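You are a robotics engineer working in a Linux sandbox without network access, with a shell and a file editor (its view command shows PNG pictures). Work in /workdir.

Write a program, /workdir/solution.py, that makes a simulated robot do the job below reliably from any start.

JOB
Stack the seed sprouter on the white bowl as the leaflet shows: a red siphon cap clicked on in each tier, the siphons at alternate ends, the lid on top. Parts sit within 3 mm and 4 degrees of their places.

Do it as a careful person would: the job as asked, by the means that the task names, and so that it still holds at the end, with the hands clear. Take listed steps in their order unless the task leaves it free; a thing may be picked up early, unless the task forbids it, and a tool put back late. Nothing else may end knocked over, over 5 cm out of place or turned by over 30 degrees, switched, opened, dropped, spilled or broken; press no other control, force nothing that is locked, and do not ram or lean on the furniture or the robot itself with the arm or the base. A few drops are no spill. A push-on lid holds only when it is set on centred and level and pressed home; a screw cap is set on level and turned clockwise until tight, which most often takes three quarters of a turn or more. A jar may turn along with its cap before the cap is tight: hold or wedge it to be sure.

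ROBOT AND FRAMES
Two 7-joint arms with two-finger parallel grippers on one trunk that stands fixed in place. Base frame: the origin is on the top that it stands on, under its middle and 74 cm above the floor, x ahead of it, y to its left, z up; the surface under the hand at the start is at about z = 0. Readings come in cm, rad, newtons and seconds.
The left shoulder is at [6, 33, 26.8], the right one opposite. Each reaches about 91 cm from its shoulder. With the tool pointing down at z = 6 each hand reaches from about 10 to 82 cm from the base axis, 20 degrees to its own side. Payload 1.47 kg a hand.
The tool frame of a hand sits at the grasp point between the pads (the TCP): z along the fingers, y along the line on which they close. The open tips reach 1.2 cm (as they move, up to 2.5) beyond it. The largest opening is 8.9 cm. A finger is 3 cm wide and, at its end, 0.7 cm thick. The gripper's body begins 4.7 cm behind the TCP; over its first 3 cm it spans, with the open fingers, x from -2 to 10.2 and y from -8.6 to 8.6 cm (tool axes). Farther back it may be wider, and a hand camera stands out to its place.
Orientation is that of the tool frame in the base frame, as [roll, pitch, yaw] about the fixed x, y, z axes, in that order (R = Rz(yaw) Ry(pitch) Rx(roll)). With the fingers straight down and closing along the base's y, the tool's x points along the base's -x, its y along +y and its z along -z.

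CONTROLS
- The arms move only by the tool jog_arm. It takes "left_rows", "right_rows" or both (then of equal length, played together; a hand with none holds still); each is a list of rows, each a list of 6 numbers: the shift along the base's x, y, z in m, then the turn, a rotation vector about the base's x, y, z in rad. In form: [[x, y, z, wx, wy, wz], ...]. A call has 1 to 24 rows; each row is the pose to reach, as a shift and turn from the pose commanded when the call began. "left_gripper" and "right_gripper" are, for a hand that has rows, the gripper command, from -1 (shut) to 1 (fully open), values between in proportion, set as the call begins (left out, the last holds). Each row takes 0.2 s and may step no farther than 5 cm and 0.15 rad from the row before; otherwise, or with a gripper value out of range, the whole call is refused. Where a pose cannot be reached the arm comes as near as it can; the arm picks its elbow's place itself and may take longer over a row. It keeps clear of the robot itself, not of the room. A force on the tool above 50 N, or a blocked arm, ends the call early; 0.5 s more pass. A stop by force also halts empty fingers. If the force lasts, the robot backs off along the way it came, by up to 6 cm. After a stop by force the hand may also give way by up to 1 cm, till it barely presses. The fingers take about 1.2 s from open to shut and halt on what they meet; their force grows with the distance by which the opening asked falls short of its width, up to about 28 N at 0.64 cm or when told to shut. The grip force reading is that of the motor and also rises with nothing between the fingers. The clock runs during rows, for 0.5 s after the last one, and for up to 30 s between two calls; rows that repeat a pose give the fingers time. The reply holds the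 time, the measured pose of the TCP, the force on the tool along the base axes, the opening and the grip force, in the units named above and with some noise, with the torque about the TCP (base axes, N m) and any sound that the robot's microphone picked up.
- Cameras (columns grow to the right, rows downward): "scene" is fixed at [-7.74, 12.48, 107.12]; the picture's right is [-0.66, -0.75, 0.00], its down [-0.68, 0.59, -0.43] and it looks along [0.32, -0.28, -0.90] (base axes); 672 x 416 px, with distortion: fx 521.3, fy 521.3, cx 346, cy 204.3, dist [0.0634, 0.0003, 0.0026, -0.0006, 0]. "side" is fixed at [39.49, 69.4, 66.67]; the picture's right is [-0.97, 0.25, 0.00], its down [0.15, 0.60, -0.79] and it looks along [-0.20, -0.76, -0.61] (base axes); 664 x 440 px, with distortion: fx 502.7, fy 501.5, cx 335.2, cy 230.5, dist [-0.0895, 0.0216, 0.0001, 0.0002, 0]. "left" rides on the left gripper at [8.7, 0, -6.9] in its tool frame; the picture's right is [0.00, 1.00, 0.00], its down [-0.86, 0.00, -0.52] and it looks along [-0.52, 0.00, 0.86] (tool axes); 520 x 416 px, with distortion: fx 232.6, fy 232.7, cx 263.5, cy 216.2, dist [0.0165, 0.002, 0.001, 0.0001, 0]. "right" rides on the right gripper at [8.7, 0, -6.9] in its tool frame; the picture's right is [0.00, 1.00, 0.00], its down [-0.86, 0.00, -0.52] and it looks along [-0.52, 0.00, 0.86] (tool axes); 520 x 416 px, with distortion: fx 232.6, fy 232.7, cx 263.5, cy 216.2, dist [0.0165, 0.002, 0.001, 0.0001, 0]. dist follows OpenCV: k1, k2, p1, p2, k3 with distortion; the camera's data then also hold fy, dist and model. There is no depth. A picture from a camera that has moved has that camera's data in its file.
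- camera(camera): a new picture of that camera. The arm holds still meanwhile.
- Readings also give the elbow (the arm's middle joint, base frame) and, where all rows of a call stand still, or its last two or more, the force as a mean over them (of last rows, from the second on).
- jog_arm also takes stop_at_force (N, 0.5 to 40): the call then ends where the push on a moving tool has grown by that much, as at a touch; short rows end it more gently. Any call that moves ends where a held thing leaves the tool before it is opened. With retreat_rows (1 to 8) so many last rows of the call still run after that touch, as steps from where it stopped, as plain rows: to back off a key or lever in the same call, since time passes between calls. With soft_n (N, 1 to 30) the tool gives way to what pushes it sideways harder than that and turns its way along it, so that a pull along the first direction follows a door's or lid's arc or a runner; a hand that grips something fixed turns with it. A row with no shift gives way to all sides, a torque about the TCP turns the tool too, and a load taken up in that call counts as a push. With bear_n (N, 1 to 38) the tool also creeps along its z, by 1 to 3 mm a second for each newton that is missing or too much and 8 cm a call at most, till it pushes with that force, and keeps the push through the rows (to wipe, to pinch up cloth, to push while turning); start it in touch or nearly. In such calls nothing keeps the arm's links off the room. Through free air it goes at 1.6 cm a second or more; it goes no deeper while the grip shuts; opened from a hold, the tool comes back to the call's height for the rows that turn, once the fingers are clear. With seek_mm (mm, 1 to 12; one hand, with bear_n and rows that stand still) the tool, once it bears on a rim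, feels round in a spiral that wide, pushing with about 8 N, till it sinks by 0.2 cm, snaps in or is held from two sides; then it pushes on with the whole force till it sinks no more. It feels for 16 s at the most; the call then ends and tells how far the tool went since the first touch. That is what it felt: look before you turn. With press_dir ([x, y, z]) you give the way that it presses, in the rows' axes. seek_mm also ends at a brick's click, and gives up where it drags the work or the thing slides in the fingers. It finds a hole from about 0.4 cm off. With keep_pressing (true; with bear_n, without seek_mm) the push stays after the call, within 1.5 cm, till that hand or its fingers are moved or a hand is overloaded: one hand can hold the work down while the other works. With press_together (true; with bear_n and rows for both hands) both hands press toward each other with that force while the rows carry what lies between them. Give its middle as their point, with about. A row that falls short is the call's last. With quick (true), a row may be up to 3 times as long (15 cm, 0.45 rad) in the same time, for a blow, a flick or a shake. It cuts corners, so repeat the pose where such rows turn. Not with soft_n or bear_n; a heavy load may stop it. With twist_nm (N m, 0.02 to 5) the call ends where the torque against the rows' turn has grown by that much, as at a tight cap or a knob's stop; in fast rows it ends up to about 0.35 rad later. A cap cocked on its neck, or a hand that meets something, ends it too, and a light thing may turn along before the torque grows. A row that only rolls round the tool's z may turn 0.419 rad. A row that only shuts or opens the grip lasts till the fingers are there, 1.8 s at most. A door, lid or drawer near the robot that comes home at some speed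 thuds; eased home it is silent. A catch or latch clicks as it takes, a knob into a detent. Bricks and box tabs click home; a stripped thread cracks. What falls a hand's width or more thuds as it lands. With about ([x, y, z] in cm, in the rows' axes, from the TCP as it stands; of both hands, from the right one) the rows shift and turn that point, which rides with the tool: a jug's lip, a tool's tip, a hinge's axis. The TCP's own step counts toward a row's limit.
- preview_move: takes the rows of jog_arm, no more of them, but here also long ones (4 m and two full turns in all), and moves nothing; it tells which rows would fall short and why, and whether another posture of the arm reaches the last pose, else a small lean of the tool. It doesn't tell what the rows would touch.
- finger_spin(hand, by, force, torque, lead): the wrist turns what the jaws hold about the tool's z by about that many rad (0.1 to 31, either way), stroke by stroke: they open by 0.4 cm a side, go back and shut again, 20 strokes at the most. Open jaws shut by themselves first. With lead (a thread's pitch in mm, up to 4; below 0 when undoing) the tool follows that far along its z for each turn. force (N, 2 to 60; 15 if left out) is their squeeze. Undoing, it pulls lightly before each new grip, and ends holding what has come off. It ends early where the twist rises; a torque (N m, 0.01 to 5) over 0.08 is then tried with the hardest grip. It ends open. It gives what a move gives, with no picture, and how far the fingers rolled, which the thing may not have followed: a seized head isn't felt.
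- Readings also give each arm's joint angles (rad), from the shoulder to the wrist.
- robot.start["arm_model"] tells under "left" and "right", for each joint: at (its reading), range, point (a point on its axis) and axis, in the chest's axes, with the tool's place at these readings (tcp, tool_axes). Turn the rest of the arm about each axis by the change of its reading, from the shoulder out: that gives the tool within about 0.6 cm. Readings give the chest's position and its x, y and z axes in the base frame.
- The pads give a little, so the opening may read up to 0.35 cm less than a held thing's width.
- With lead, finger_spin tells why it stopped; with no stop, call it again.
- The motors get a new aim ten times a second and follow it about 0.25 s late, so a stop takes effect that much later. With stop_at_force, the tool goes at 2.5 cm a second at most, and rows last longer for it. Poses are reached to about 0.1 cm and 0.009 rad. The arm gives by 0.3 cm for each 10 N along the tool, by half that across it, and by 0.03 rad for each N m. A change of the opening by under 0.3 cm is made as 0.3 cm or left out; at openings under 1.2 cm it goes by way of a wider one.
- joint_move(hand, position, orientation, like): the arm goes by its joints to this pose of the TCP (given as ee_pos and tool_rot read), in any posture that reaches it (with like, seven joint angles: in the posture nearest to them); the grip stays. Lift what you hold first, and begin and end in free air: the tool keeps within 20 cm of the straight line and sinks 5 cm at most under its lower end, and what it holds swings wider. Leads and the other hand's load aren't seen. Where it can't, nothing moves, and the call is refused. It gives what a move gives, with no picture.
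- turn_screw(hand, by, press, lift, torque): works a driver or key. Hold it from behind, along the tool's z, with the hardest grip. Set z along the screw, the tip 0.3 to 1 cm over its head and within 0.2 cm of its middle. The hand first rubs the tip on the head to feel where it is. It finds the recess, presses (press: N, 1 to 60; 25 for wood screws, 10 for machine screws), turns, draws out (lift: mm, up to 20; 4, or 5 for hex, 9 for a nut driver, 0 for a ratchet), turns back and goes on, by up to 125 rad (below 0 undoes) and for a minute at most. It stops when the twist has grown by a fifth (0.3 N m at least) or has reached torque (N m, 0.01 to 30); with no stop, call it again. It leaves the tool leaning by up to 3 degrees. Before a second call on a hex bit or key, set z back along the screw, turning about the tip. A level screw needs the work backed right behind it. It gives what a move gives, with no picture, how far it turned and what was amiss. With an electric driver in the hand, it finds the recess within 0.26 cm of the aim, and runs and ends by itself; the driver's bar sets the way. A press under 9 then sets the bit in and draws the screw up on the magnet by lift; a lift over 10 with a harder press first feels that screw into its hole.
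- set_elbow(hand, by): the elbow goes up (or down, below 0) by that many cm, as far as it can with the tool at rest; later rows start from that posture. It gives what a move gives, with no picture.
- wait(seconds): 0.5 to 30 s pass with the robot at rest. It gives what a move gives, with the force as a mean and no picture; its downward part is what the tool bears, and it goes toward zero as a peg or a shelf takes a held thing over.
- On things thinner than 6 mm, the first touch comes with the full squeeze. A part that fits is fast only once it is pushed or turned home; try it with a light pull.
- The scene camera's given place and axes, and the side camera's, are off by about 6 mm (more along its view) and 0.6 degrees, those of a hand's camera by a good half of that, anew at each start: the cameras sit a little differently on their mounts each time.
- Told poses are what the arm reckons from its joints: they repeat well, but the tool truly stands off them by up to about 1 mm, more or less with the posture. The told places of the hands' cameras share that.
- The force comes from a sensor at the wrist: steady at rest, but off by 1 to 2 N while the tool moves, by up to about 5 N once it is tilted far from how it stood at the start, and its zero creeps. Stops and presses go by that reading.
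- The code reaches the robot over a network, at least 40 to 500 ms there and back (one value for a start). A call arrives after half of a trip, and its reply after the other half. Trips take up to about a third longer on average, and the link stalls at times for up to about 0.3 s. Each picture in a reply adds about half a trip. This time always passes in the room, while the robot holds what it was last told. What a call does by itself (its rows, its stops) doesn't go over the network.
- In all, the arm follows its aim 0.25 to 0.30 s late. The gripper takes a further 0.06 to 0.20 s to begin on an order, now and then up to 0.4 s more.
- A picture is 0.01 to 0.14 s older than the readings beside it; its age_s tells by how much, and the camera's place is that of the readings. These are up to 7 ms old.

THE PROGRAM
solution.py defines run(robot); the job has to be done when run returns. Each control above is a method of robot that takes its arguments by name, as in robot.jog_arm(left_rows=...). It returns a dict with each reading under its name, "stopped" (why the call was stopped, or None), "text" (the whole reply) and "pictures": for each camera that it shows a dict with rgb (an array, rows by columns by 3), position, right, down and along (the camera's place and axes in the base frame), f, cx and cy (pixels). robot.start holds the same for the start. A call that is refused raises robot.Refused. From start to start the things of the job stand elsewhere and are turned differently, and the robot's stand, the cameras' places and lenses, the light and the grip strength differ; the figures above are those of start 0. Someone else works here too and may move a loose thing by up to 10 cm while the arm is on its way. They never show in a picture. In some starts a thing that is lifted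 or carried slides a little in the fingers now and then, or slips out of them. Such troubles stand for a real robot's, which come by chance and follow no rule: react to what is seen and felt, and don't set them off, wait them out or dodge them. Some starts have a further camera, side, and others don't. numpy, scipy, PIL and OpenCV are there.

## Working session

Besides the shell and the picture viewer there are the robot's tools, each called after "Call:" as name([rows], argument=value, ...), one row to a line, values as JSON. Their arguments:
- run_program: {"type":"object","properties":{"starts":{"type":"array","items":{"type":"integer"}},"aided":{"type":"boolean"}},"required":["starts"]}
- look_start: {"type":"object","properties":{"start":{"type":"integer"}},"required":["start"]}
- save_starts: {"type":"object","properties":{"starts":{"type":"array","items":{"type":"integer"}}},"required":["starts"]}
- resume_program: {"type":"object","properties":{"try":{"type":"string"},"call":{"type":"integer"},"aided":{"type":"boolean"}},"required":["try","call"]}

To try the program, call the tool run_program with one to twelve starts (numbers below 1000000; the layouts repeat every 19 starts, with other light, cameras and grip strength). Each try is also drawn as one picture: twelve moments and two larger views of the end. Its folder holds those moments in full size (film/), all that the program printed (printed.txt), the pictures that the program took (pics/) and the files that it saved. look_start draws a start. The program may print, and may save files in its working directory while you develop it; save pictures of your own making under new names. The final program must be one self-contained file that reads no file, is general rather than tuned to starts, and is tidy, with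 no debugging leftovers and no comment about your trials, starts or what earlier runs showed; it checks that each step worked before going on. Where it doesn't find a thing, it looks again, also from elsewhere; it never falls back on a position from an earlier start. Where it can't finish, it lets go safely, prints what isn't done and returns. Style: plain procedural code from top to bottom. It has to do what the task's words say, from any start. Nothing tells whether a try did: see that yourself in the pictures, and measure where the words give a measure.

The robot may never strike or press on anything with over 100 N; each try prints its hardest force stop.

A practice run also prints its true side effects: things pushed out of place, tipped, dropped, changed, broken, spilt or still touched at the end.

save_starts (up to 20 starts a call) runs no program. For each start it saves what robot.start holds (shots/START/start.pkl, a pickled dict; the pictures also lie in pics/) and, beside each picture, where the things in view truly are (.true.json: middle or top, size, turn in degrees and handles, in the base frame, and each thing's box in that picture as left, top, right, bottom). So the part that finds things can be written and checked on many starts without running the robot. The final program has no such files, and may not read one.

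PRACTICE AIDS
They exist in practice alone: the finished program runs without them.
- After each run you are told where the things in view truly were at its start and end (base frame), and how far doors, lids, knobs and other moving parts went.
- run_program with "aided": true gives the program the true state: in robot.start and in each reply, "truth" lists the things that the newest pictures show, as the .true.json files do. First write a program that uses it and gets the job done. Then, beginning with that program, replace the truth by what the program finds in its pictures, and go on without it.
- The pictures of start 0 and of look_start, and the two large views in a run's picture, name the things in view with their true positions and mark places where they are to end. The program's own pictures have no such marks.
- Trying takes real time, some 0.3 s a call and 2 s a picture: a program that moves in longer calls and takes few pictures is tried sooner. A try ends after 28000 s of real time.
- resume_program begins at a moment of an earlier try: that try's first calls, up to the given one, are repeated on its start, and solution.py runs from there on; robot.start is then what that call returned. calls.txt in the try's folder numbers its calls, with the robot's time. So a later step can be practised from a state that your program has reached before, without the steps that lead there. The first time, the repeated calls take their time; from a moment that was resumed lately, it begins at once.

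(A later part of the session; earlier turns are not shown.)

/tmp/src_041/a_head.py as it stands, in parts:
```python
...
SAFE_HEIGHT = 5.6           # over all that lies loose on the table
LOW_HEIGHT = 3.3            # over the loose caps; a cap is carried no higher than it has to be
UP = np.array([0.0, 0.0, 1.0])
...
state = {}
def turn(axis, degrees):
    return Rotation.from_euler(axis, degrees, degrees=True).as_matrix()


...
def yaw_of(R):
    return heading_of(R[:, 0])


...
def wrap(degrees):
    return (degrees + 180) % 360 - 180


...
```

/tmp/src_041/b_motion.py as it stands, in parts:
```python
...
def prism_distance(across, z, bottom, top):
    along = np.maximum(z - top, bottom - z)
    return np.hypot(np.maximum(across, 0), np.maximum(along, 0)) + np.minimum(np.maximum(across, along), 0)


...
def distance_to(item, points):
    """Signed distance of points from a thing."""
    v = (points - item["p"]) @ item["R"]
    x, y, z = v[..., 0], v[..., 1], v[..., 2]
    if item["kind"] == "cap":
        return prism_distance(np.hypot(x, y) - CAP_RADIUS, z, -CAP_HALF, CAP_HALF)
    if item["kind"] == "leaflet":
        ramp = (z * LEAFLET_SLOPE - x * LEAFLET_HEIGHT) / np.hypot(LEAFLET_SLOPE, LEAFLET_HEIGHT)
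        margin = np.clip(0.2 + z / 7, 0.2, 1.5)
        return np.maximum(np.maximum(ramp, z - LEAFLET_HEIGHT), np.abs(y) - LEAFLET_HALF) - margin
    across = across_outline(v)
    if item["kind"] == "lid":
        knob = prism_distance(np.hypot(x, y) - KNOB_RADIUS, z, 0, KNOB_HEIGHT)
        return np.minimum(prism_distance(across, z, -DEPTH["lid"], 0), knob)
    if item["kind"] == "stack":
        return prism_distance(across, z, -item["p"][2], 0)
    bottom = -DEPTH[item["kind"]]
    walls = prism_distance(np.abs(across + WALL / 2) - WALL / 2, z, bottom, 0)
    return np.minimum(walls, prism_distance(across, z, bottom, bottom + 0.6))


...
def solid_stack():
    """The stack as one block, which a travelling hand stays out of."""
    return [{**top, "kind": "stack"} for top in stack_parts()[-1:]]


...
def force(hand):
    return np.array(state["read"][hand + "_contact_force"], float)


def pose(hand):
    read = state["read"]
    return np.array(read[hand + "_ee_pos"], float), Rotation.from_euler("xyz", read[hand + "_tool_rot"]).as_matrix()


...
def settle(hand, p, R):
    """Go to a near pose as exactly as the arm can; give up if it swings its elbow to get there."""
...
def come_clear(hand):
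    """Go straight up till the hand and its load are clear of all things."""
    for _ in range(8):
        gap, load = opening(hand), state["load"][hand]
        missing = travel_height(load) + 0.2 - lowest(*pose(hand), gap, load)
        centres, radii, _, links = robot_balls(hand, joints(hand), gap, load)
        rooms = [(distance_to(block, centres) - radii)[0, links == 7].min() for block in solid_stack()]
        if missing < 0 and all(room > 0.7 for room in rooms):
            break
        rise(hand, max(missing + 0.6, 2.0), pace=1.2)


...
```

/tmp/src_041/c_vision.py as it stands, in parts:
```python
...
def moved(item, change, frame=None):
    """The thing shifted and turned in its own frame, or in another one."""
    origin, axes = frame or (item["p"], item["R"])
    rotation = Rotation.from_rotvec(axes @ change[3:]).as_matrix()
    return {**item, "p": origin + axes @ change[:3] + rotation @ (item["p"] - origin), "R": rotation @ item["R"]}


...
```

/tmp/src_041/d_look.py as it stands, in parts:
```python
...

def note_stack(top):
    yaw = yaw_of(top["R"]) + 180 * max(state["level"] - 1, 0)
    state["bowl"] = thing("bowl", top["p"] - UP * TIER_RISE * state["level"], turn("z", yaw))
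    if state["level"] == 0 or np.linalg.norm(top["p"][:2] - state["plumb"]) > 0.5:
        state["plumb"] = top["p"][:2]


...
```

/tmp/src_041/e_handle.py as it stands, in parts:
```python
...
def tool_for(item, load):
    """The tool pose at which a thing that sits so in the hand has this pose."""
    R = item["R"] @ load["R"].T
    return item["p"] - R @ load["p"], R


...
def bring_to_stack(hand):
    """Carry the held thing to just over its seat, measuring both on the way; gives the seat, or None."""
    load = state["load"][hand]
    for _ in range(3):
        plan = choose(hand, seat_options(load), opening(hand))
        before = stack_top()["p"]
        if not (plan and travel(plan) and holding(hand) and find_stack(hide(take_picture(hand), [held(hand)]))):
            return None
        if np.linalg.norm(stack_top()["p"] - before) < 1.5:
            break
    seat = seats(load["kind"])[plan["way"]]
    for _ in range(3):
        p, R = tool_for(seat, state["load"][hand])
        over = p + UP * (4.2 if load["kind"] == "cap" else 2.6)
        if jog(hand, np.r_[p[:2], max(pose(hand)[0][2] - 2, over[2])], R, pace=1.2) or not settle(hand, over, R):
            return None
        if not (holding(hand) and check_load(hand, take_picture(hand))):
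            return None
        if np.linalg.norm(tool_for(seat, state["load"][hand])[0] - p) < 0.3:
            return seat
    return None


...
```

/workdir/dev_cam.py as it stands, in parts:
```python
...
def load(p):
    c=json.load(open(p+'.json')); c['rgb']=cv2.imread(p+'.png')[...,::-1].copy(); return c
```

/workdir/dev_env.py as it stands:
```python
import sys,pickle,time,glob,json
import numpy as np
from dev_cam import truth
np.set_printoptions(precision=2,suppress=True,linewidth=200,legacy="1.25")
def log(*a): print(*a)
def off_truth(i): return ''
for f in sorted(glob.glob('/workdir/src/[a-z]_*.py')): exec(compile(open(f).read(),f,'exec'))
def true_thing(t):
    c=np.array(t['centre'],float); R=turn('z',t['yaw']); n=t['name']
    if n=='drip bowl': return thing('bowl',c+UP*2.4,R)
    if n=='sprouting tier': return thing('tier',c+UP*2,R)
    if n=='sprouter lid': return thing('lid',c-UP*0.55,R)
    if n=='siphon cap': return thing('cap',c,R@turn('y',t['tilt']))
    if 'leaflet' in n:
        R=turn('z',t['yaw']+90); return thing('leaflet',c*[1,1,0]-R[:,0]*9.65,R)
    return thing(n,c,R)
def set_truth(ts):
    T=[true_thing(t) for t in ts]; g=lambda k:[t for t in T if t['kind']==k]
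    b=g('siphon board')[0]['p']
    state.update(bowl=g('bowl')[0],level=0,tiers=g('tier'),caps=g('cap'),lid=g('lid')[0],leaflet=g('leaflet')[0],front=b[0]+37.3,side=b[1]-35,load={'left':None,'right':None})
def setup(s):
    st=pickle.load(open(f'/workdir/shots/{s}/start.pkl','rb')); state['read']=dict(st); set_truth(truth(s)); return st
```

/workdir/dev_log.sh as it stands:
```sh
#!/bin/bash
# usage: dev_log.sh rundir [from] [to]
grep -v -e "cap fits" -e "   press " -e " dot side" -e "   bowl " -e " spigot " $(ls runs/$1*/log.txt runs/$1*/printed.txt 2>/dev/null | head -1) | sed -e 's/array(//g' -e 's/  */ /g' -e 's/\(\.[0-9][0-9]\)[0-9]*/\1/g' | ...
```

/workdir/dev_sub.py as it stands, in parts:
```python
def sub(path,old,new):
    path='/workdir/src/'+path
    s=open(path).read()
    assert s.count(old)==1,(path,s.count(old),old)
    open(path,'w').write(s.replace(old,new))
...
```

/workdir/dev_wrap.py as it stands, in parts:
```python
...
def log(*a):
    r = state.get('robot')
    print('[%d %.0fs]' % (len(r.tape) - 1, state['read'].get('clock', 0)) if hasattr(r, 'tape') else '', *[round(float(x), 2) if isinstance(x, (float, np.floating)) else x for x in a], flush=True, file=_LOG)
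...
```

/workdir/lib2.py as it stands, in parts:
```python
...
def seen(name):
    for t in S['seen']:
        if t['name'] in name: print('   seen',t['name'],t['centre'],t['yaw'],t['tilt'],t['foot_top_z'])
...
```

View /workdir/runs/037_start221/film.png

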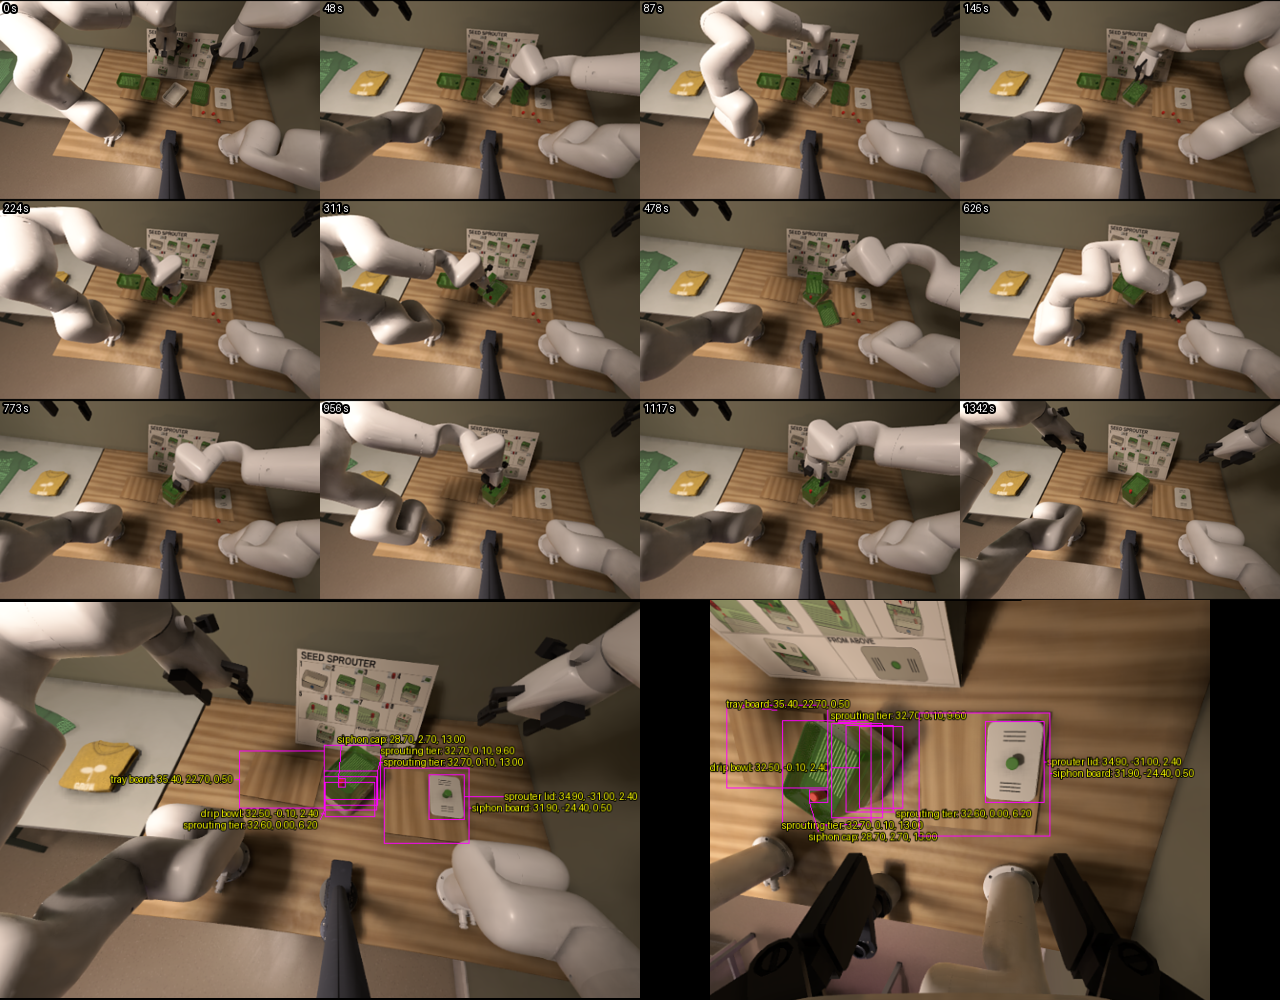

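```bash
cd /workdir; W=260 ./dev_log.sh 037_start221 150 222 | grep -v "press\|cap " | head -40
```

```text
[154 245s] stack [32.52 0.22 8.16] 150.3 shift [ 0.01 0.02 -0. ] found 1.0 0.02 tilt 0.07 
[154 245s] STEP stack_tier 0 level 1
[157 250s] tier [34.94 16.2 4.9 ] -3.41 tilt 0.19 shift [-0.26 -0.1 -0. ] found 0.98 0.03 
[157 250s] grip ('left', 0.69, [2. , 4.86, 0.45]), [ 0.41, -0.41, 0. , 2.8 , -0. , 0.75, 0.35]))
[161 257s] tier [34.93 16.19 4.88] -3.43 tilt 0.22 shift [-0.01 -0.01 -0.02] found 0.99 0.03 
[163 264s] lowered [ 0.04 -0.01 -0.02] [ 0.3 -0.2 0.1] False
[164 266s] shut 0.3 [ 0.2 -0.3 0.2] [1.95 4.86 0.44]
[167 269s] STOPPED joint_move stopped (left hand): the held thing left the tool; the commanded pose is now the measured one
[175 284s] on stack tier [ 0.12 -0.15 -3.28] yaw -0.39 tilt 0.15 found 0.73 0.06 
[175 284s] stack [32.54 0.04 8.2 ] 149.94 shift [ 0.02 -0.18 0.04] found 0.73 0.03 tilt 0.01 
[185 298s] survey ('lid', [ 34.8, -30.9, 1.8]), 0.99) ('tier', [39.2, 31.5, 4.9]), 0.89) ('tier', [ 35.2, -30.1, 4.9]), 0.49) ('tier', [37.6, 4.7, 4.9]), 0.47) ('tier', [ 6. , -32.5, 4.9]), 0.43) ('tier', [ 50.4, -15.7, 4.9]), 0.4) caps [[ 22.64, -24.35, 1.5 ]
[185 298s] STEP stack_tier 1 level 1
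[189 304s] tier [37.5 2.75 4.68] 149.92 tilt 0.05 shift [-0.1 -1.95 -0.22] found 0.38 0.18 
[192 307s] tier [35.12 4.83 7.32] 148.26 tilt 30.15 shift [-2.48 0.13 2.42] found 0.48 0.16 
[195 311s] tier [29.92 -0.83 5.6 ] 150.37 tilt 0.49 shift [-7.68 -5.53 0.7 ] found 0.53 0.25 
[198 316s] tier [35.72 3.9 5.05] 150.3 tilt 0.01 shift [-1.88 -0.8 0.15] found 0.41 0.1 
[198 316s] grip None
[204 326s] on stack tier [ 1.46 1.03 -0.98] yaw -78.75 tilt 33.75 found 0.39 0.07 
[204 326s] stack [32.56 0.05 8.2 ] 149.95 shift [0.02 0.01 0. ] found 0.73 0.03 tilt 0.01 
[213 337s] survey ('lid', [ 35.2, -30.9, 1.8]), 0.99) ('tier', [39.2, 31.5, 4.9]), 0.89) ('tier', [ 35.2, -30.1, 4.9]), 0.5) ('tier', [37.6, 4.7, 4.9]), 0.46) ('tier', [ 6. , -32.5, 4.9]), 0.43) ('tier', [ 6. , 33.1, 4.9]), 0.4) caps [[ 22.66, -24.33, 1.5 ]), 
[213 337s] STEP stack_tier 2 level 1
[217 345s] tier [39.08 31.67 4.87] 88.32 tilt 0.08 shift [-0.12 0.17 -0.03] found 1.0 0.03 
[217 345s] grip ('left', 0.85, [ 2. , -4.86, 0.45]), [-0.03, -0.47, -0. , 2.85, 0. , 0.76, -1.63]))
[221 351s] tier [39.05 31.67 4.87] -91.7 tilt 0.33 shift [-0.03 -0. 0. ] found 1.0 0.03 
```

```bash
cd /workdir; cat > /tmp/t.py <<'E'
import re,glob,numpy as np
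np.set_printoptions(precision=2,suppress=True,linewidth=200)
rows=[]
for f in sorted(glob.glob('runs/0[234]*/log.txt')):
    for l in open(f):
        m=re.search(r'\] +in hand \[(.*?)\] shift \[(.*?)\] turn \[(.*?)\] found (\S+)',l)
        if m:
            p,s,t=[np.array(m.group(i).split(),float) for i in (1,2,3)]
            tier=abs(p[1])>3
            drop=s[2]+ (9.5 if tier else 7.5)*abs(np.radians(t[1]))+(9.7 if tier else 5)*abs(np.radians(t[0]))
            rows.append((drop,f[5:20],l.strip()[:150],tier))
print(len(rows))
for r in sorted(rows,reverse=True)[:30]: print('%.2f'%r[0],r[1],r[2])
E
python /tmp/t.py
```

```text
804
2.95 022_start47/log [79 116s]    in hand [2.26 4.85 1.6 ] shift [ 0.26 -0.01  1.18] turn [  0.34 -10.32   0.02] found 0.88 0.08 ERR [-0.    0.06  0.05] yaw 1 tilt 11
2.51 024_start68/log [549 831s]    in hand [-1.94  7.35  2.67] shift [-1.38 -0.01  1.47] turn [ 0.39  5.85 -0.13] found 0.46 0.37 ERR [-1.59  0.09  0.16] yaw 0 tilt 1
1.96 030_start152/lo [452 651s]    in hand [ 2.18 -4.84  1.2 ] shift [0.19 0.02 0.77] turn [-0.25 -6.92 -0.01] found 0.93 0.08
1.88 028_start138/lo [87 140s]    in hand [ 2.13 -4.83  1.11] shift [0.18 0.03 0.69] turn [-0.47 -6.68  0.07] found 0.91 0.08
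1.59 023_start63/log [95 127s]    in hand [1.98 4.85 1.84] shift [-0.01 -0.    1.49] turn [ 0.31 -0.31  0.09] found 1.0 0.07 ERR [-0.07  0.   -0.06] yaw -0 tilt 1
1.52 034_start197/lo [77 113s]    in hand [2.17 4.86 1.07] shift [ 0.17 -0.    0.58] turn [ 0.17 -5.51  0.02] found 0.96 0.08
1.52 025_start108/lo [84 111s]    in hand [ 2.17 -4.81  0.95] shift [0.13 0.05 0.54] turn [-0.39 -5.5  -0.1 ] found 1.0 0.07
1.49 027_start124/lo [106 146s]    in hand [2.07 4.86 1.46] shift [0.03 0.   1.  ] turn [ 0.08 -2.85  0.07] found 1.0 0.07
1.41 022_start27/log [303 562s]    in hand [2.07 4.87 0.95] shift [0.15 0.01 0.5 ] turn [ 0.24 -5.26  0.25] found 0.97 0.08 ERR [-0.06  0.    0.06] yaw 0 tilt 5
1.32 023_start62/log [393 545s]    in hand [ 2.13 -4.89  1.8 ] shift [ 0.04 -0.03  1.24] turn [-0.24  0.26 -0.26] found 1.0 0.07 ERR [-0.13 -0.08 -0.11] yaw 0 tilt 1
1.31 037_start221/lo [485 771s]    in hand [ 2.05 -4.8   0.94] shift [0.02 0.06 0.47] turn [-0.17 -4.92  0.02] found 0.86 0.09
1.28 040_start1005/l [313 440s]    in hand [2.12 4.88 0.94] shift [0.1  0.02 0.47] turn [ 0.16 -4.7   0.07] found 1.0 0.08
1.27 025_start111/lo [79 114s]    in hand [2.16 4.89 0.95] shift [0.11 0.03 0.46] turn [ 0.12 -4.77  0.19] found 0.97 0.09
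1.23 040_start1007/l [356 485s]    in hand [ 2.18 -4.82  1.03] shift [0.16 0.04 0.48] turn [-0.16 -4.38  0.06] found 0.96 0.08
1.21 028_start139/lo [199 281s]    in hand [ 2.18 -4.84  0.92] shift [0.17 0.02 0.45] turn [-0.04 -4.52  0.04] found 0.93 0.08
1.19 038_start232/lo [388 526s]    in hand [ 2.15 -4.88  0.94] shift [ 0.11 -0.02  0.48] turn [-0.12 -4.16 -0.11] found 0.95 0.08
1.19 023_start60/log [698 1106s]    in hand [2.1  4.85 1.54] shift [ 0.07 -0.01  1.12] turn [0.24 0.16 0.03] found 1.0 0.07 ERR [-0.    0.02 -0.04] yaw -1 tilt 1
1.19 039_start236/lo [485 694s]    in hand [ 2.11 -4.84  1.2 ] shift [0.08 0.   0.45] turn [-0.24 -4.19  0.01] found 0.99 0.08
1.17 032_start173/lo [408 640s]    in hand [ 2.02 -4.84  1.6 ] shift [0.01 0.02 1.13] turn [-0.21  0.05 -0.06] found 0.99 0.07
1.15 038_start224/lo [250 446s]    in hand [ 2.21 -4.84  0.81] shift [0.17 0.02 0.4 ] turn [-0.24 -4.27  0.01] found 0.99 0.08
1.14 023_start58/log [278 467s]    in hand [1.91 4.88 1.73] shift [0.02 0.   1.09] turn [ 0.11 -0.19  0.05] found 0.96 0.08 ERR [ 0.06 -0.1  -0.07] yaw 0 tilt 1
1.12 026_start115/lo [340 513s]    in hand [2.16 4.89 0.91] shift [0.12 0.03 0.47] turn [ 0.04 -3.88  0.04] found 0.97 0.08
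1.10 027_start124/lo [396 568s]    in hand [ 2.08 -4.74  0.8 ] shift [0.08 0.12 0.4 ] turn [-0.51 -3.71  0.25] found 0.92 0.08
1.10 026_start113/lo [277 399s]    in hand [2.08 4.84 0.79] shift [ 0.04 -0.02  0.38] turn [ 0.24 -4.09  0.08] found 1.0 0.07
1.09 033_start182/lo [443 620s]    in hand [ 2.05 -4.84  0.9 ] shift [0.07 0.02 0.43] turn [-0.08 -3.89 -0.02] found 1.0 0.08
1.08 037_start217/lo [341 513s]    in hand [ 2.17 -4.84  0.82] shift [0.09 0.02 0.38] turn [-0.24 -3.95 -0.02] found 1.0 0.08
1.07 028_start140/lo [382 583s]    in hand [ 2.13 -4.85  0.85] shift [0.12 0.01 0.43] turn [-0.13 -3.73 -0.01] found 0.95 0.08
1.06 022_start27/log [410 748s]    in hand [ 2.11 -4.76  0.81] shift [0.06 0.1  0.33] turn [-0.33 -4.08  0.14] found 0.92 0.09 ERR [-0.06 -0.05  0.1 ] yaw 0 tilt 5
1.06 028_start132/lo [90 123s]    in hand [2.14 4.83 0.88] shift [ 0.08 -0.03  0.36] turn [ 0.05 -4.18 -0.  ] found 1.0 0.08
1.03 025_start102/lo [195 276s]    in hand [2.02 4.87 0.82] shift [0.07 0.01 0.37] turn [ 0.2  -3.8   0.13] found 0.96 0.09
```

```bash
cd /workdir; cat > /tmp/t.py <<'E'
import re,glob,numpy as np
np.set_printoptions(precision=2,suppress=True,linewidth=200)
Y=[]
for f in sorted(glob.glob('runs/03[6789]*/log.txt')+glob.glob('runs/04*/log.txt')):
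    ys=[]
    for l in open(f):
        m=re.search(r'on stack (\w+) \[(.*?)\] yaw (\S+) tilt (\S+) found (\S+)',l)
        if m and float(m.group(4))<1.6 and abs(float(m.group(2).split()[2]))<0.25: ys.append(float(m.group(3)))
    if len(ys)==4: Y.append(ys)
Y=np.array(Y); print(len(Y),Y.mean(0),Y.std(0),np.abs(Y).max(0)); print(np.sort(np.cumsum(Y,1)[:,-1]))
E
python /tmp/t.py; grep -n "plumb" src/*.py; sed -n 22,40p src/e_handle.py
```

```text
46 [-0.04  0.04  0.05 -0.11] [0.22 0.21 0.24 0.32] [0.5  0.44 0.66 0.93]
[-1.42 -1.2  -1.1  -1.02 -0.82 -0.77 -0.76 -0.7  -0.65 -0.62 -0.59 -0.58 -0.43 -0.43 -0.38 -0.38 -0.35 -0.29 -0.28 -0.27 -0.26 -0.18 -0.16 -0.13 -0.11 -0.05 -0.03  0.1   0.24  0.25  0.26  0.28  0.33
  0.39  0.4   0.41  0.41  0.43  0.52  0.68  0.74  0.89  1.01  1.26  1.27  1.63]
src/d_look.py:61:    if state["level"] == 0 or np.linalg.norm(top["p"][:2] - state["plumb"]) > 0.5:
src/d_look.py:62:        state["plumb"] = top["p"][:2]
src/e_handle.py:282:    Each foot has a little play, which is used to draw the stack plumb over the bowl.
src/e_handle.py:296:            settle(hand, p + [*0.8 * (state["plumb"] - seat["p"][:2]), short], R)
src/e_handle.py:297:            log("  pull", state["plumb"] - seat["p"][:2], pose(hand)[0] - p, force(hand))
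src/e_handle.py:325:        log("  lid off plumb", seen["p"][:2] - state["plumb"])
src/e_handle.py:326:        seated = np.linalg.norm(seen["p"][:2] - state["plumb"]) < 0.22 + 0.05 * attempt
src/g_run.py:71:        level=0, clicked=0, capped=False, plumb=None, dot=0.0,
            if blocked_at is None:
                cost += alike * (1.0 + 1.5 * (angle_between(axes, R) < 15))
            elif lowest(p, R, gap) < blocked_at + 0.05:
                cost += 3.0 + 3.0 * alike
    # Next to an arm's foot a leaning hand comes in aslant.
    cramped = min(np.linalg.norm((item["p"] - top)[:2]) for top in SHOULDER.values()) < 11.5
    load, way = in_tool(p, R, item), UP - cramped * R[:, 2] * [1, 1, 0]
    route = [(p, R), hover_over(p, R, gap, load, way=way)]
    return {"cost": cost, "load": load, "gap": gap, "approach": way, "route": route}


def forget(item):
    state["tiers"] = [tier for tier in state["tiers"] if tier is not item]
    state["caps"] = [cap for cap in state["caps"] if cap is not item]
    state["lid"] = None if state["lid"] is item else state["lid"]


def squared(load):
    """How a thing sits in the hand once the pads have drawn it to their middle and turned it flat to them."""
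```

```bash
cd /workdir; cat > /tmp/t.py <<'E'
import re,glob,numpy as np
np.set_printoptions(precision=1,suppress=True,linewidth=200)
for f in sorted(glob.glob('runs/03[6789]*/log.txt')+glob.glob('runs/04*/log.txt')):
    ys=[]
    for l in open(f):
        m=re.search(r'\] +stack \[(.*?)\] (\S+) shift',l)
        if m: ys.append((float(m.group(1).split()[2]),float(m.group(2))))
    ys=np.array(ys); y0=ys[ys[:,0]<5.5][-1,1]
    d=(ys[:,1]-y0+90)%180-90
    if np.abs(d[ys[:,0]>5.5]).max()>1.0: print(f[5:20],d)
E
python /tmp/t.py
```

```text
Traceback (most recent call last):
  File "/tmp/t.py", line 8, in <module>
    ys=np.array(ys); y0=ys[ys[:,0]<5.5][-1,1]
                           ~~^^^^^
IndexError: too many indices for array: array is 1-dimensional, but 2 were indexed
```

```bash
cd /workdir; sed -i 's/    ys=np.array(ys); y0/    if not ys: continue\n    ys=np.array(ys); y0/' /tmp/t.py; python /tmp/t.py
```

```text
037_start219/lo [ 0.  -0.4 -0.5 -0.5 -0.4 -0.8 -0.8 -0.7 -0.7 -1.  -1.2 -1.2 -1. ]
037_start221/lo [ 0.  -0.1  0.1  0.  -0.3 -0.3 -2.6 -3.5 -3.4 -3.2 -3.  -3.1 -3.1 -3.2 -3.3 -3.2 -3.4 -3.2 -3.2 -3.2 -3.3 -3.2 -3.3 -3.3 -3.2 -3.3 -3.2 -3.3 -3.2 -3.3 -3.2 -3.2 -3.4 -3.3 -3.4 -3.3 -3.3 -3.2 -3.3
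 -3.3 -3.2 -3.3]
038_start218/lo [0.  0.2 0.6 0.6 0.7 1.1 0.6 0.7 0.8 0.9 0.8 0.8 0.9 1.  0.9 0.9 0.8 0.7]
039_start237/lo [ 0.  -0.4 -0.3 -0.2 -0.2 -0.3 -0.3 -0.5 -0.6 -0.5 -1.  -1.1 -1.1 -1.1]
040_start1002/l [0.  0.1 0.1 0.1 0.2 0.3 0.5 0.7 0.7 1.1 1.  0.8 0.6]
040_start1010/l [ 0.  -0.2 -0.8 -0.8 -0.9 -1.  -0.8 -0.9 -0.9 -1.5 -1.4 -1.  -0.9]
```

```bash
cd /workdir; cat > /tmp/e.py <<'E'
from dev_sub import sub
sub('a_head.py','''LOW_HEIGHT = 3.3 ''','''STACK_ROOM = 2.2            # kept round the stack on the way, since a held part may slide lower
LOW_HEIGHT = 3.3 ''')
sub('b_motion.py','''        return prism_distance(across, z, -item["p"][2], 0)
''','''        return prism_distance(across, z, -item["p"][2], 0) - STACK_ROOM
''')
sub('b_motion.py','''    """The stack as one block, which a travelling hand stays out of."""''','''    """The stack and the room round it as one block, which a travelling hand stays out of."""''')
sub('b_motion.py','all(room > 0.7 for room in rooms)','all(room > 0.3 for room in rooms)')
sub('e_handle.py','over = p + UP * (4.2 if load["kind"] == "cap" else 2.6)','over = p + UP * (4.2 if load["kind"] == "cap" else 3.5)')
sub('d_look.py','''    if state["level"] == 0 or np.linalg.norm(top["p"][:2] - state["plumb"]) > 0.5:
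        state["plumb"] = top["p"][:2]
''','''    if state["level"] == 0 or np.linalg.norm(off_plumb(top)) > 0.5 or abs(off_heading()) > 2.5:
        state["plumb"] = state["bowl"]
''')
sub('d_look.py','''def note_stack(top):
''','''def off_plumb(item):
    return (item["p"] - state["plumb"]["p"]) * [1, 1, 0]


def off_heading():
    """By how many degrees the top of the stack is turned against the bowl."""
    return wrap(yaw_of(state["bowl"]["R"]) - yaw_of(state["plumb"]["R"]))


def note_stack(top):
    """The bowl is reckoned from the top rim; its own pose is kept as the plumb till the whole stack has moved."""
''')
sub('e_handle.py','''            settle(hand, p + [*0.8 * (state["plumb"] - seat["p"][:2]), short], R)
            log("  pull", state["plumb"] - seat["p"][:2], pose(hand)[0] - p, force(hand))
''','''            seat.update(p=seat["p"] + UP * short - 0.8 * off_plumb(seat), R=turn("z", -0.7 * off_heading()) @ seat["R"])
            settle(hand, *tool_for(seat, state["load"][hand]))
            log("  pull", off_heading(), pose(hand)[0] - p, force(hand))
''')
sub('e_handle.py','''        log("  lid off plumb", seen["p"][:2] - state["plumb"])
        seated = np.linalg.norm(seen["p"][:2] - state["plumb"]) < 0.22 + 0.05 * attempt''','''        log("  lid off plumb", off_plumb(seen))
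        seated = np.linalg.norm(off_plumb(seen)) < 0.22 + 0.05 * attempt''')
E
PYTHONPATH=. python /tmp/e.py; python build.py dev; awk 'length>120' src/*.py | grep -v 'log('; cat dev_plan.py | head -60; cat dev_rand.py | head -60
```

```text
dev 2091 lines
from dev_env import *
import dev_env
def log(*a): pass
dev_env.log=log
def setq(hand,q):
    state['read'][hand+'_joint angles']=list(q); state['read'][other(hand)+'_joint angles']=list(PARKED)
STAT=[]
def go(plan,load=None,gap=3):
    h=plan['hand']
    state['read'][other(h)+'_joint angles']=list(PARKED)
    q0=joints(h); path=find_path(h,plan['posture'],gap,load)
    setq(h,plan['posture'])
    if path is None: return 'NOPATH'
    if load is None: return len(path)
    line=np.vstack([np.linspace(a,b,15) for a,b in zip([q0]+path,path)]); tcp,tool=forward(h,line)[:2]; tip=tcp+2.4*tool[:,:,2]
    L=np.linalg.norm(np.diff(tip,axis=0),axis=1).sum(); STAT.append((load['kind']+('R' if 'way' not in plan else ''),tip[:,2].max(),L,len(path)))
    return '%d z%.0f L%.0f'%(len(path),tip[:,2].max(),L)
def carry(pl,make,gap):
    h=pl['hand']; state['load'][h]=pl['load']; p2=make(); b=go(p2,pl['load'],gap); state['load'][h]=None
    return p2,b
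def sim(s):
    setup(s); state.update(failed=[],places=[],clicked=0,astray=None,unreached={'left':[],'right':[]})
    [c.update(sure=True) for c in state['caps']]; setq('right',LOOKOUT); out=[]; t0=time.time()
    for level in range(3):
        caps=np.mean([c['p'] for c in state['caps']],0)
        t=min(state['tiers'],key=lambda t:np.linalg.norm(t['p']-caps))
        pl=cheapest(tray_plan(t,h) for h in HANDS)
        if not pl: out.append('T:FAIL'); 
        else:
            a=go(pl); forget(t)
            p2,b=carry(pl,lambda:choose(pl['hand'],seat_options(pl['load']),0.3),0.3)
            out.append('T%s%.1f(%s,%s)'%(pl['hand'][0],pl['cost'],a,b))
        forget(t); state['places'].append({**t,'p':t['p']-UP*4}); state['level']+=1
        cap=min(state['caps'],key=lambda c:np.linalg.norm(c['p']-stack_top()['p']))
        txt='C%d:'%round(tilt_of(cap['R']))
        for k in range(4):
            pl=cheapest(direct_plan(cap,h) for h in HANDS) or regrasp_plan(cap)
            if not pl: txt+='FAIL'; break
            a=go(pl); forget(cap)
            if 'then' not in pl:
                p2,b=carry(pl,lambda:choose(pl['hand'],seat_options(pl['load']),1.7),1.7)
                txt+='D%s%.1f(%s,%s)'%(pl['hand'][0],pl['cost'],a,b); break
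            pl['load']=squared(pl['load']); p2,b=carry(pl,lambda:set_down_plan(pl['hand'],pl['load'],pl["then"],cap,pl["spots"]),1.7)
            lean=np.degrees(np.arctan2(pl['route'][0][1][2,0],-pl['route'][0][1][2,2]))
            txt+='%s%s[%.0f>%d%s]%.1f(%s,%s) '%('S' if upright_lean(squared(pl['load'])['R'][:,2]).round()==pl['then'] and pl['gap']<3.5 else 'L',pl['hand'][0],lean,pl['then'],'e' if pl['gap']>3.5 else 's' if abs(pl['load']['R'][1,2])>0.2 else '',pl['cost'],a,b)
            p,R=p2['route'][0]; cap=thing('cap',p+R@pl['load']['p'],R@pl['load']['R']); cap['sure']=True; state['caps'].append(cap)
        forget(cap); out.append(txt)
    pl=cheapest(tray_plan(state['lid'],h) for h in HANDS)
    if pl:
        a=go(pl); forget(state['lid']); p2,b=carry(pl,lambda:choose(pl['hand'],seat_options(pl['load']),2.3),2.3)
    out.append('Lid%s%.1f(%s,%s)'%(pl['hand'][0],pl['cost'],a,b) if pl else 'Lid:FAIL')
    print(s,' | '.join(out),'%.0fs'%(time.time()-t0),flush=True)
if __name__=='__main__':
    for s in map(int,sys.argv[1:]): sim(s)
    for k in('tier','capR','cap','lid'):
        a=np.array([s[1:] for s in STAT if s[0]==k]); print(k,len(a),*[np.percentile(a[:,i],[50,75,90,100]) for i in range(3)])
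import dev_plan as P
from dev_plan import *
base_setup=P.setup
def pts(t):
    if t['kind']=='cap': return t['p'][None]+np.array([[x,y,0] for x in(-1.1,0,1.1) for y in(-1.1,0,1.1)])
    g=np.array([[x,y,-0.4] for x in np.linspace(-7.5,7.5,16) for y in np.linspace(-5,5,11)])
    return placed(t,g)
def free(t,m):
    for o in obstacles([t]):
        a=pts(t)
        if o['kind']=='leaflet':
            if distance_to(o,a*[1,1,0]+UP*0.5).min()<m: return False
        elif cdist(a[:,:2],pts(o)[:,:2]).min()<m: return False
    a=pts(t)[:,:2]
    return min(np.linalg.norm(a-s[:2],axis=1).min() for s in SHOULDER.values())>8.5 and np.linalg.norm(a,axis=1).min()>9
def rsetup(s):
    base_setup(s%19); rng=np.random.default_rng(s)
    board=[true_thing(t) for t in truth(s%19) if t['name']=='siphon board'][0]
    for t in state['caps']+state['tiers']+[state['lid'],state['bowl']]:
        old=dict(t)
        for k in range(60):
            reach={'cap':3,'bowl':10 if s%3==0 else 4}.get(t['kind'],3)
            d=rng.uniform(-1,1,2)*reach
            if np.linalg.norm(d)>reach: continue
            t['p']=old['p']+[*d,0]; t['R']=turn('z',rng.uniform(0,360))
            if t['kind']=='cap':
                tilt=rng.choice([0,90,180],p=[.2,.65,.15]); t['R']=t['R']@turn('y',tilt)
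                on=t['p'][0]>board['p'][0]-11.2
                t['p'][2]=0.9*on+(0.85 if tilt==90 else 1.1)
            if free(t,0.8): break
        else: t.update(old)
P.setup=rsetup
if __name__=='__main__':
    for s in range(int(sys.argv[1]),int(sys.argv[2])):
        try: P.sim(s)
        except Exception as e: print(s,'EXC',repr(e),flush=True)
```

```bash
cd /workdir; (timeout 550 python dev_plan.py 0 1 2 3 4 5 6 7 8 9 > /tmp/p1.txt 2>&1 &) ; timeout 550 python dev_plan.py 10 11 12 13 14 15 16 17 18 > /tmp/p2.txt 2>&1; sleep 20; cat /tmp/p1.txt /tmp/p2.txt | cut -c1-330
```

```text
0 Tl1.1(2,1 z11 L18) | C0:Sr[-30>-30]2.6(1,1 z7 L13) Dl1.2(2,1 z14 L22) | Tl0.5(1,2 z14 L27) | C90:Sl[-40>50]3.6(2,3 z11 L16) Dl0.5(3,1 z17 L22) | Tl0.3(1,2 z17 L37) | C90:Lr[-30>-30e]12.6(1,1 z8 L13) Sr[60>-30]2.5(3,2 z8 L18) Dl1.2(2,1 z21 L25) | Lidr1.0(2,2 z27 L50) 9s
1 Tr0.7(1,2 z11 L16) | C90:Lr[0>0]7.8(2,1 z7 L13) Sl[50>-40]3.7(2,2 z8 L21) Dl0.4(2,1 z14 L18) | Tl0.6(1,2 z14 L32) | C0:Dl0.3(2,1 z17 L26) | Tl0.8(1,2 z17 L37) | C90:Sl[50>-40]3.9(1,2 z8 L15) Dl0.4(2,2 z21 L28) | Lidr1.1(1,1 z27 L41) 8s
2 Tr0.2(1,2 z11 L22) | C90:Sr[-40>50]3.0(3,2 z8 L12) Dr0.6(2,2 z14 L17) | Tr0.3(1,2 z14 L39) | C90:Lr[-15>-15]8.6(2,1 z7 L16) Sl[50>-40]3.8(2,1 z8 L3) Dl0.4(2,2 z17 L26) | Tl0.2(1,2 z17 L33) | C180:Ll[50>-40]12.4(3,4 z8 L28) Sr[-30>60]4.1(1,2 z10 L9) Dr1.1(2,2 z21 L36) | Lidr0.4(2,2 z27 L43) 12s
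3 Tr0.9(1,2 z11 L23) | C90:Lr[0>0]8.4(2,1 z7 L12) Sr[60>-30]2.5(2,2 z16 L36) Dr0.6(2,2 z14 L17) | Tr0.1(1,2 z15 L31) | C0:Dl1.1(1,1 z17 L29) | Tl0.1(1,1 z17 L37) | C90:Sr[-40>50]5.4(1,2 z9 L29) Dr0.8(2,2 z21 L25) | Lidr0.5(1,1 z27 L35) 7s
4 Tr0.3(1,2 z11 L25) | C90:Sr[-30>60]3.4(2,2 z8 L16) Dr0.5(2,2 z14 L23) | Tr0.2(1,2 z15 L27) | C90:Sr[-30>60]3.2(3,2 z8 L12) Dr0.5(2,2 z17 L22) | Tl1.1(1,2 z17 L44) | C180:Ll[-30>60]10.4(1,2 z8 L22) Sl[-40>50]2.4(3,3 z8 L8) Dl1.2(2,2 z21 L24) | Lidr1.0(1,2 z27 L43) 10s
5 Tr0.4(1,2 z14 L28) | C0:Dr0.3(2,1 z14 L24) | Tr0.2(1,2 z14 L20) | C90:Sr[-40>50]4.0(3,2 z8 L20) Dr0.5(2,2 z17 L21) | Tl1.5(1,2 z18 L47) | C90:Sl[-30>60]4.2(2,3 z8 L29) Dl0.7(2,2 z21 L35) | Lidr0.9(1,2 z27 L44) 6s
6 Tr0.4(1,2 z11 L28) | C90:Sr[-30>60]2.7(3,2 z8 L30) Dr0.6(2,1 z14 L19) | Tr0.3(1,2 z14 L26) | C90:Sr[-30>60]2.7(3,2 z8 L30) Dr0.6(2,2 z17 L22) | Tr0.2(1,1 z17 L33) | C90:Sr[-30>60]3.5(2,2 z9 L31) Dr0.6(2,2 z21 L23) | Lidr0.4(1,1 z27 L48) 6s
7 Tr0.5(1,2 z11 L17) | C90:Lr[0>0]8.3(2,1 z7 L12) Sr[60>-30]2.7(2,2 z8 L7) Dr0.4(1,2 z14 L19) | Tr0.3(1,2 z14 L28) | C0:Dl1.3(1,1 z17 L26) | Tl0.8(1,2 z17 L33) | C90:Sr[-30>60]4.3(1,2 z8 L25) Dr0.5(2,2 z21 L25) | Lidr0.4(1,1 z27 L46) 7s
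8 Tr0.4(2,1 z11 L14) | C90:Lr[0>0]7.9(2,1 z7 L12) Sr[60>-30]3.0(3,2 z10 L16) Dr0.4(1,2 z14 L26) | Tr0.6(1,2 z15 L22) | C0:Dl1.1(2,1 z17 L30) | Tl1.2(1,1 z17 L41) | C90:Sl[60>-30]4.2(2,2 z13 L26) Dl0.4(2,2 z21 L38) | Lidl0.5(1,1 z27 L47) 7s
9 Tr0.4(1,2 z13 L40) | C90:Sr[-40>50]3.1(3,2 z9 L17) Dr0.4(2,2 z14 L23) | Tr0.6(1,2 z14 L27) | C90:Sr[-30>60]2.8(2,2 z8 L19) Dr0.6(2,2 z17 L22) | Tr0.7(1,1 z19 L37) | C90:Ll[-15>-15]10.3(3,1 z7 L25) Sl[50>-40]3.1(3,2 z10 L22) Dl0.5(2,2 z21 L29) | Lidr0.9(1,2 z27 L43) 9s
tier 30 [14.33 17.32 17.45 19.09] [28.11 37.08 40.37 46.77] [2. 2. 2. 2.]
capR 34 [ 7.91  9.02 10.26 16.03] [16.57 25.18 29.74 35.82] [2.  2.  2.7 4. ]
cap 30 [17.32 20.72 20.72 20.72] [23.69 26.16 30.81 37.97] [2. 2. 2. 2.]
lid 10 [26.72 26.72 26.73 26.86] [43.66 47.01 47.9  50.33] [1.5 2.  2.  2. ]
10 Tr0.3(1,1 z11 L11) | C0:Dl1.3(2,1 z14 L22) | Tr1.1(2,2 z14 L18) | C90:Lr[-30>-30]9.1(3,1 z8 L16) Sr[-30>60]3.0(3,2 z8 L28) Dr0.6(2,2 z17 L21) | Tr0.3(1,1 z18 L31) | C90:Lr[-40>-40e]13.0(3,1 z8 L19) Sr[-30>60]2.7(2,2 z8 L4) Dr0.6(2,2 z21 L22) | Lidr0.6(1,1 z27 L46) 9s
11 Tr0.5(2,2 z11 L16) | C90:Lr[0>0]7.0(2,1 z7 L10) Sr[-30>60]2.1(2,2 z8 L16) Dr0.6(2,2 z14 L22) | Tr0.3(1,2 z15 L30) | C0:Dl1.2(2,1 z17 L25) | Tl0.2(1,2 z17 L43) | C90:Lr[-30>-30]11.7(1,1 z8 L26) Sr[60>-30]1.8(2,2 z13 L14) Dr0.3(1,2 z21 L25) | Lidr0.8(1,1 z27 L40) 9s
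12 Tr0.3(1,1 z11 L26) | C0:Dl1.1(1,1 z14 L23) | Tl0.3(1,2 z14 L28) | C0:Dl0.3(2,1 z17 L30) | Tl0.2(1,2 z17 L29) | C121:Ll[-15>-15e]11.7(2,1 z7 L20) Ll[30>-1]7.4(2,2 z7 L14) Sl[-40>50]3.5(2,2 z8 L16) Dl0.6(2,2 z21 L36) | Lidl0.6(1,1 z27 L44) 8s
13 Tr0.9(1,2 z11 L21) | C0:Dr0.7(2,1 z14 L22) | Tr0.7(1,2 z15 L24) | C90:Lr[0>0]7.6(2,1 z7 L14) Sl[-30>60]2.7(2,1 z8 L4) Dl0.5(3,1 z17 L21) | Tl0.2(1,2 z17 L36) | C90:Sl[-30>60]3.7(2,3 z8 L26) Dl0.5(3,2 z21 L25) | Lidr1.0(1,1 z27 L34) 8s
14 Tr0.4(1,2 z11 L28) | C90:Sr[-30>60]2.8(3,2 z9 L17) Dr0.8(2,1 z14 L21) | Tr0.4(1,2 z15 L28) | C0:Dl1.5(3,1 z17 L26) | Tl0.4(1,2 z17 L32) | C90:Sr[-30>60]3.9(1,2 z10 L25) Dr0.8(2,2 z21 L28) | Lidr0.5(1,1 z27 L41) 5s
15 Tr0.6(1,2 z11 L18) | C90:Sr[60>-30]2.6(3,2 z8 L17) Dr0.3(1,2 z14 L18) | Tr0.2(1,2 z15 L28) | C90:Ll[0>0]8.3(2,1 z7 L12) Sr[60>-30]2.9(2,2 z8 L7) Dr0.3(1,2 z17 L22) | Tl1.9(1,2 z17 L43) | C90:Ll[15>15]9.7(2,1 z7 L19) Sr[60>-30]2.9(2,2 z8 L9) Dr0.3(1,2 z21 L27) | Lidr0.4(1,1 z27 L40) 11s
16 Tr0.9(1,2 z11 L17) | C90:Lr[-15>-15]8.8(2,1 z7 L14) Sr[-40>50]2.6(2,2 z8 L7) Dr0.6(2,2 z14 L19) | Tr0.3(1,2 z15 L32) | C0:Dl1.3(1,2 z17 L46) | Tl0.3(1,2 z19 L46) | C90:Sr[-30>60]4.2(1,2 z8 L31) Dr0.6(2,2 z21 L27) | Lidr0.5(2,2 z27 L49) 7s
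17 Tr0.8(1,2 z11 L22) | C90:Lr[0>0]7.6(2,1 z7 L13) Sr[-30>60]2.6(2,2 z8 L6) Dr0.7(2,1 z14 L19) | Tr0.3(1,2 z14 L23) | C0:Dl1.2(2,1 z17 L28) | Tl0.6(1,2 z17 L43) | C90:Ll[-30>-30]10.5(2,1 z8 L20) Sr[-30>60]3.7(2,2 z8 L33) Dr0.8(2,2 z21 L36) | Lidr0.5(1,1 z27 L36) 9s
18 Tr0.3(1,1 z11 L13) | C90:Sl[-30>60]5.1(1,2 z14 L51) Dl0.6(2,1 z14 L25) | Tr1.3(3,2 z15 L29) | C0:Dl2.1(2,1 z18 L34) | Tl0.9(1,1 z17 L35) | C90:Lr[-30>-30]10.7(1,1 z8 L21) Sr[60>-30]2.0(2,3 z12 L32) Dr0.4(3,2 z21 L24) | Lidl1.0(2,1 z27 L43) 7s
tier 27 [14.68 17.32 17.34 18.55] [28.37 32.05 42.75 46.12] [2. 2. 2. 2.]
capR 31 [ 7.8   8.03 10.25 14.46] [15.9  23.06 30.87 50.56] [2. 2. 2. 3.]
cap 27 [17.32 20.72 20.72 20.72] [24.97 27.32 34.7  45.79] [2. 2. 2. 2.]
lid 9 [26.72 26.72 26.91 27.31] [41.05 44.42 46.72 48.57] [1.  1.  1.2 2. ]
```

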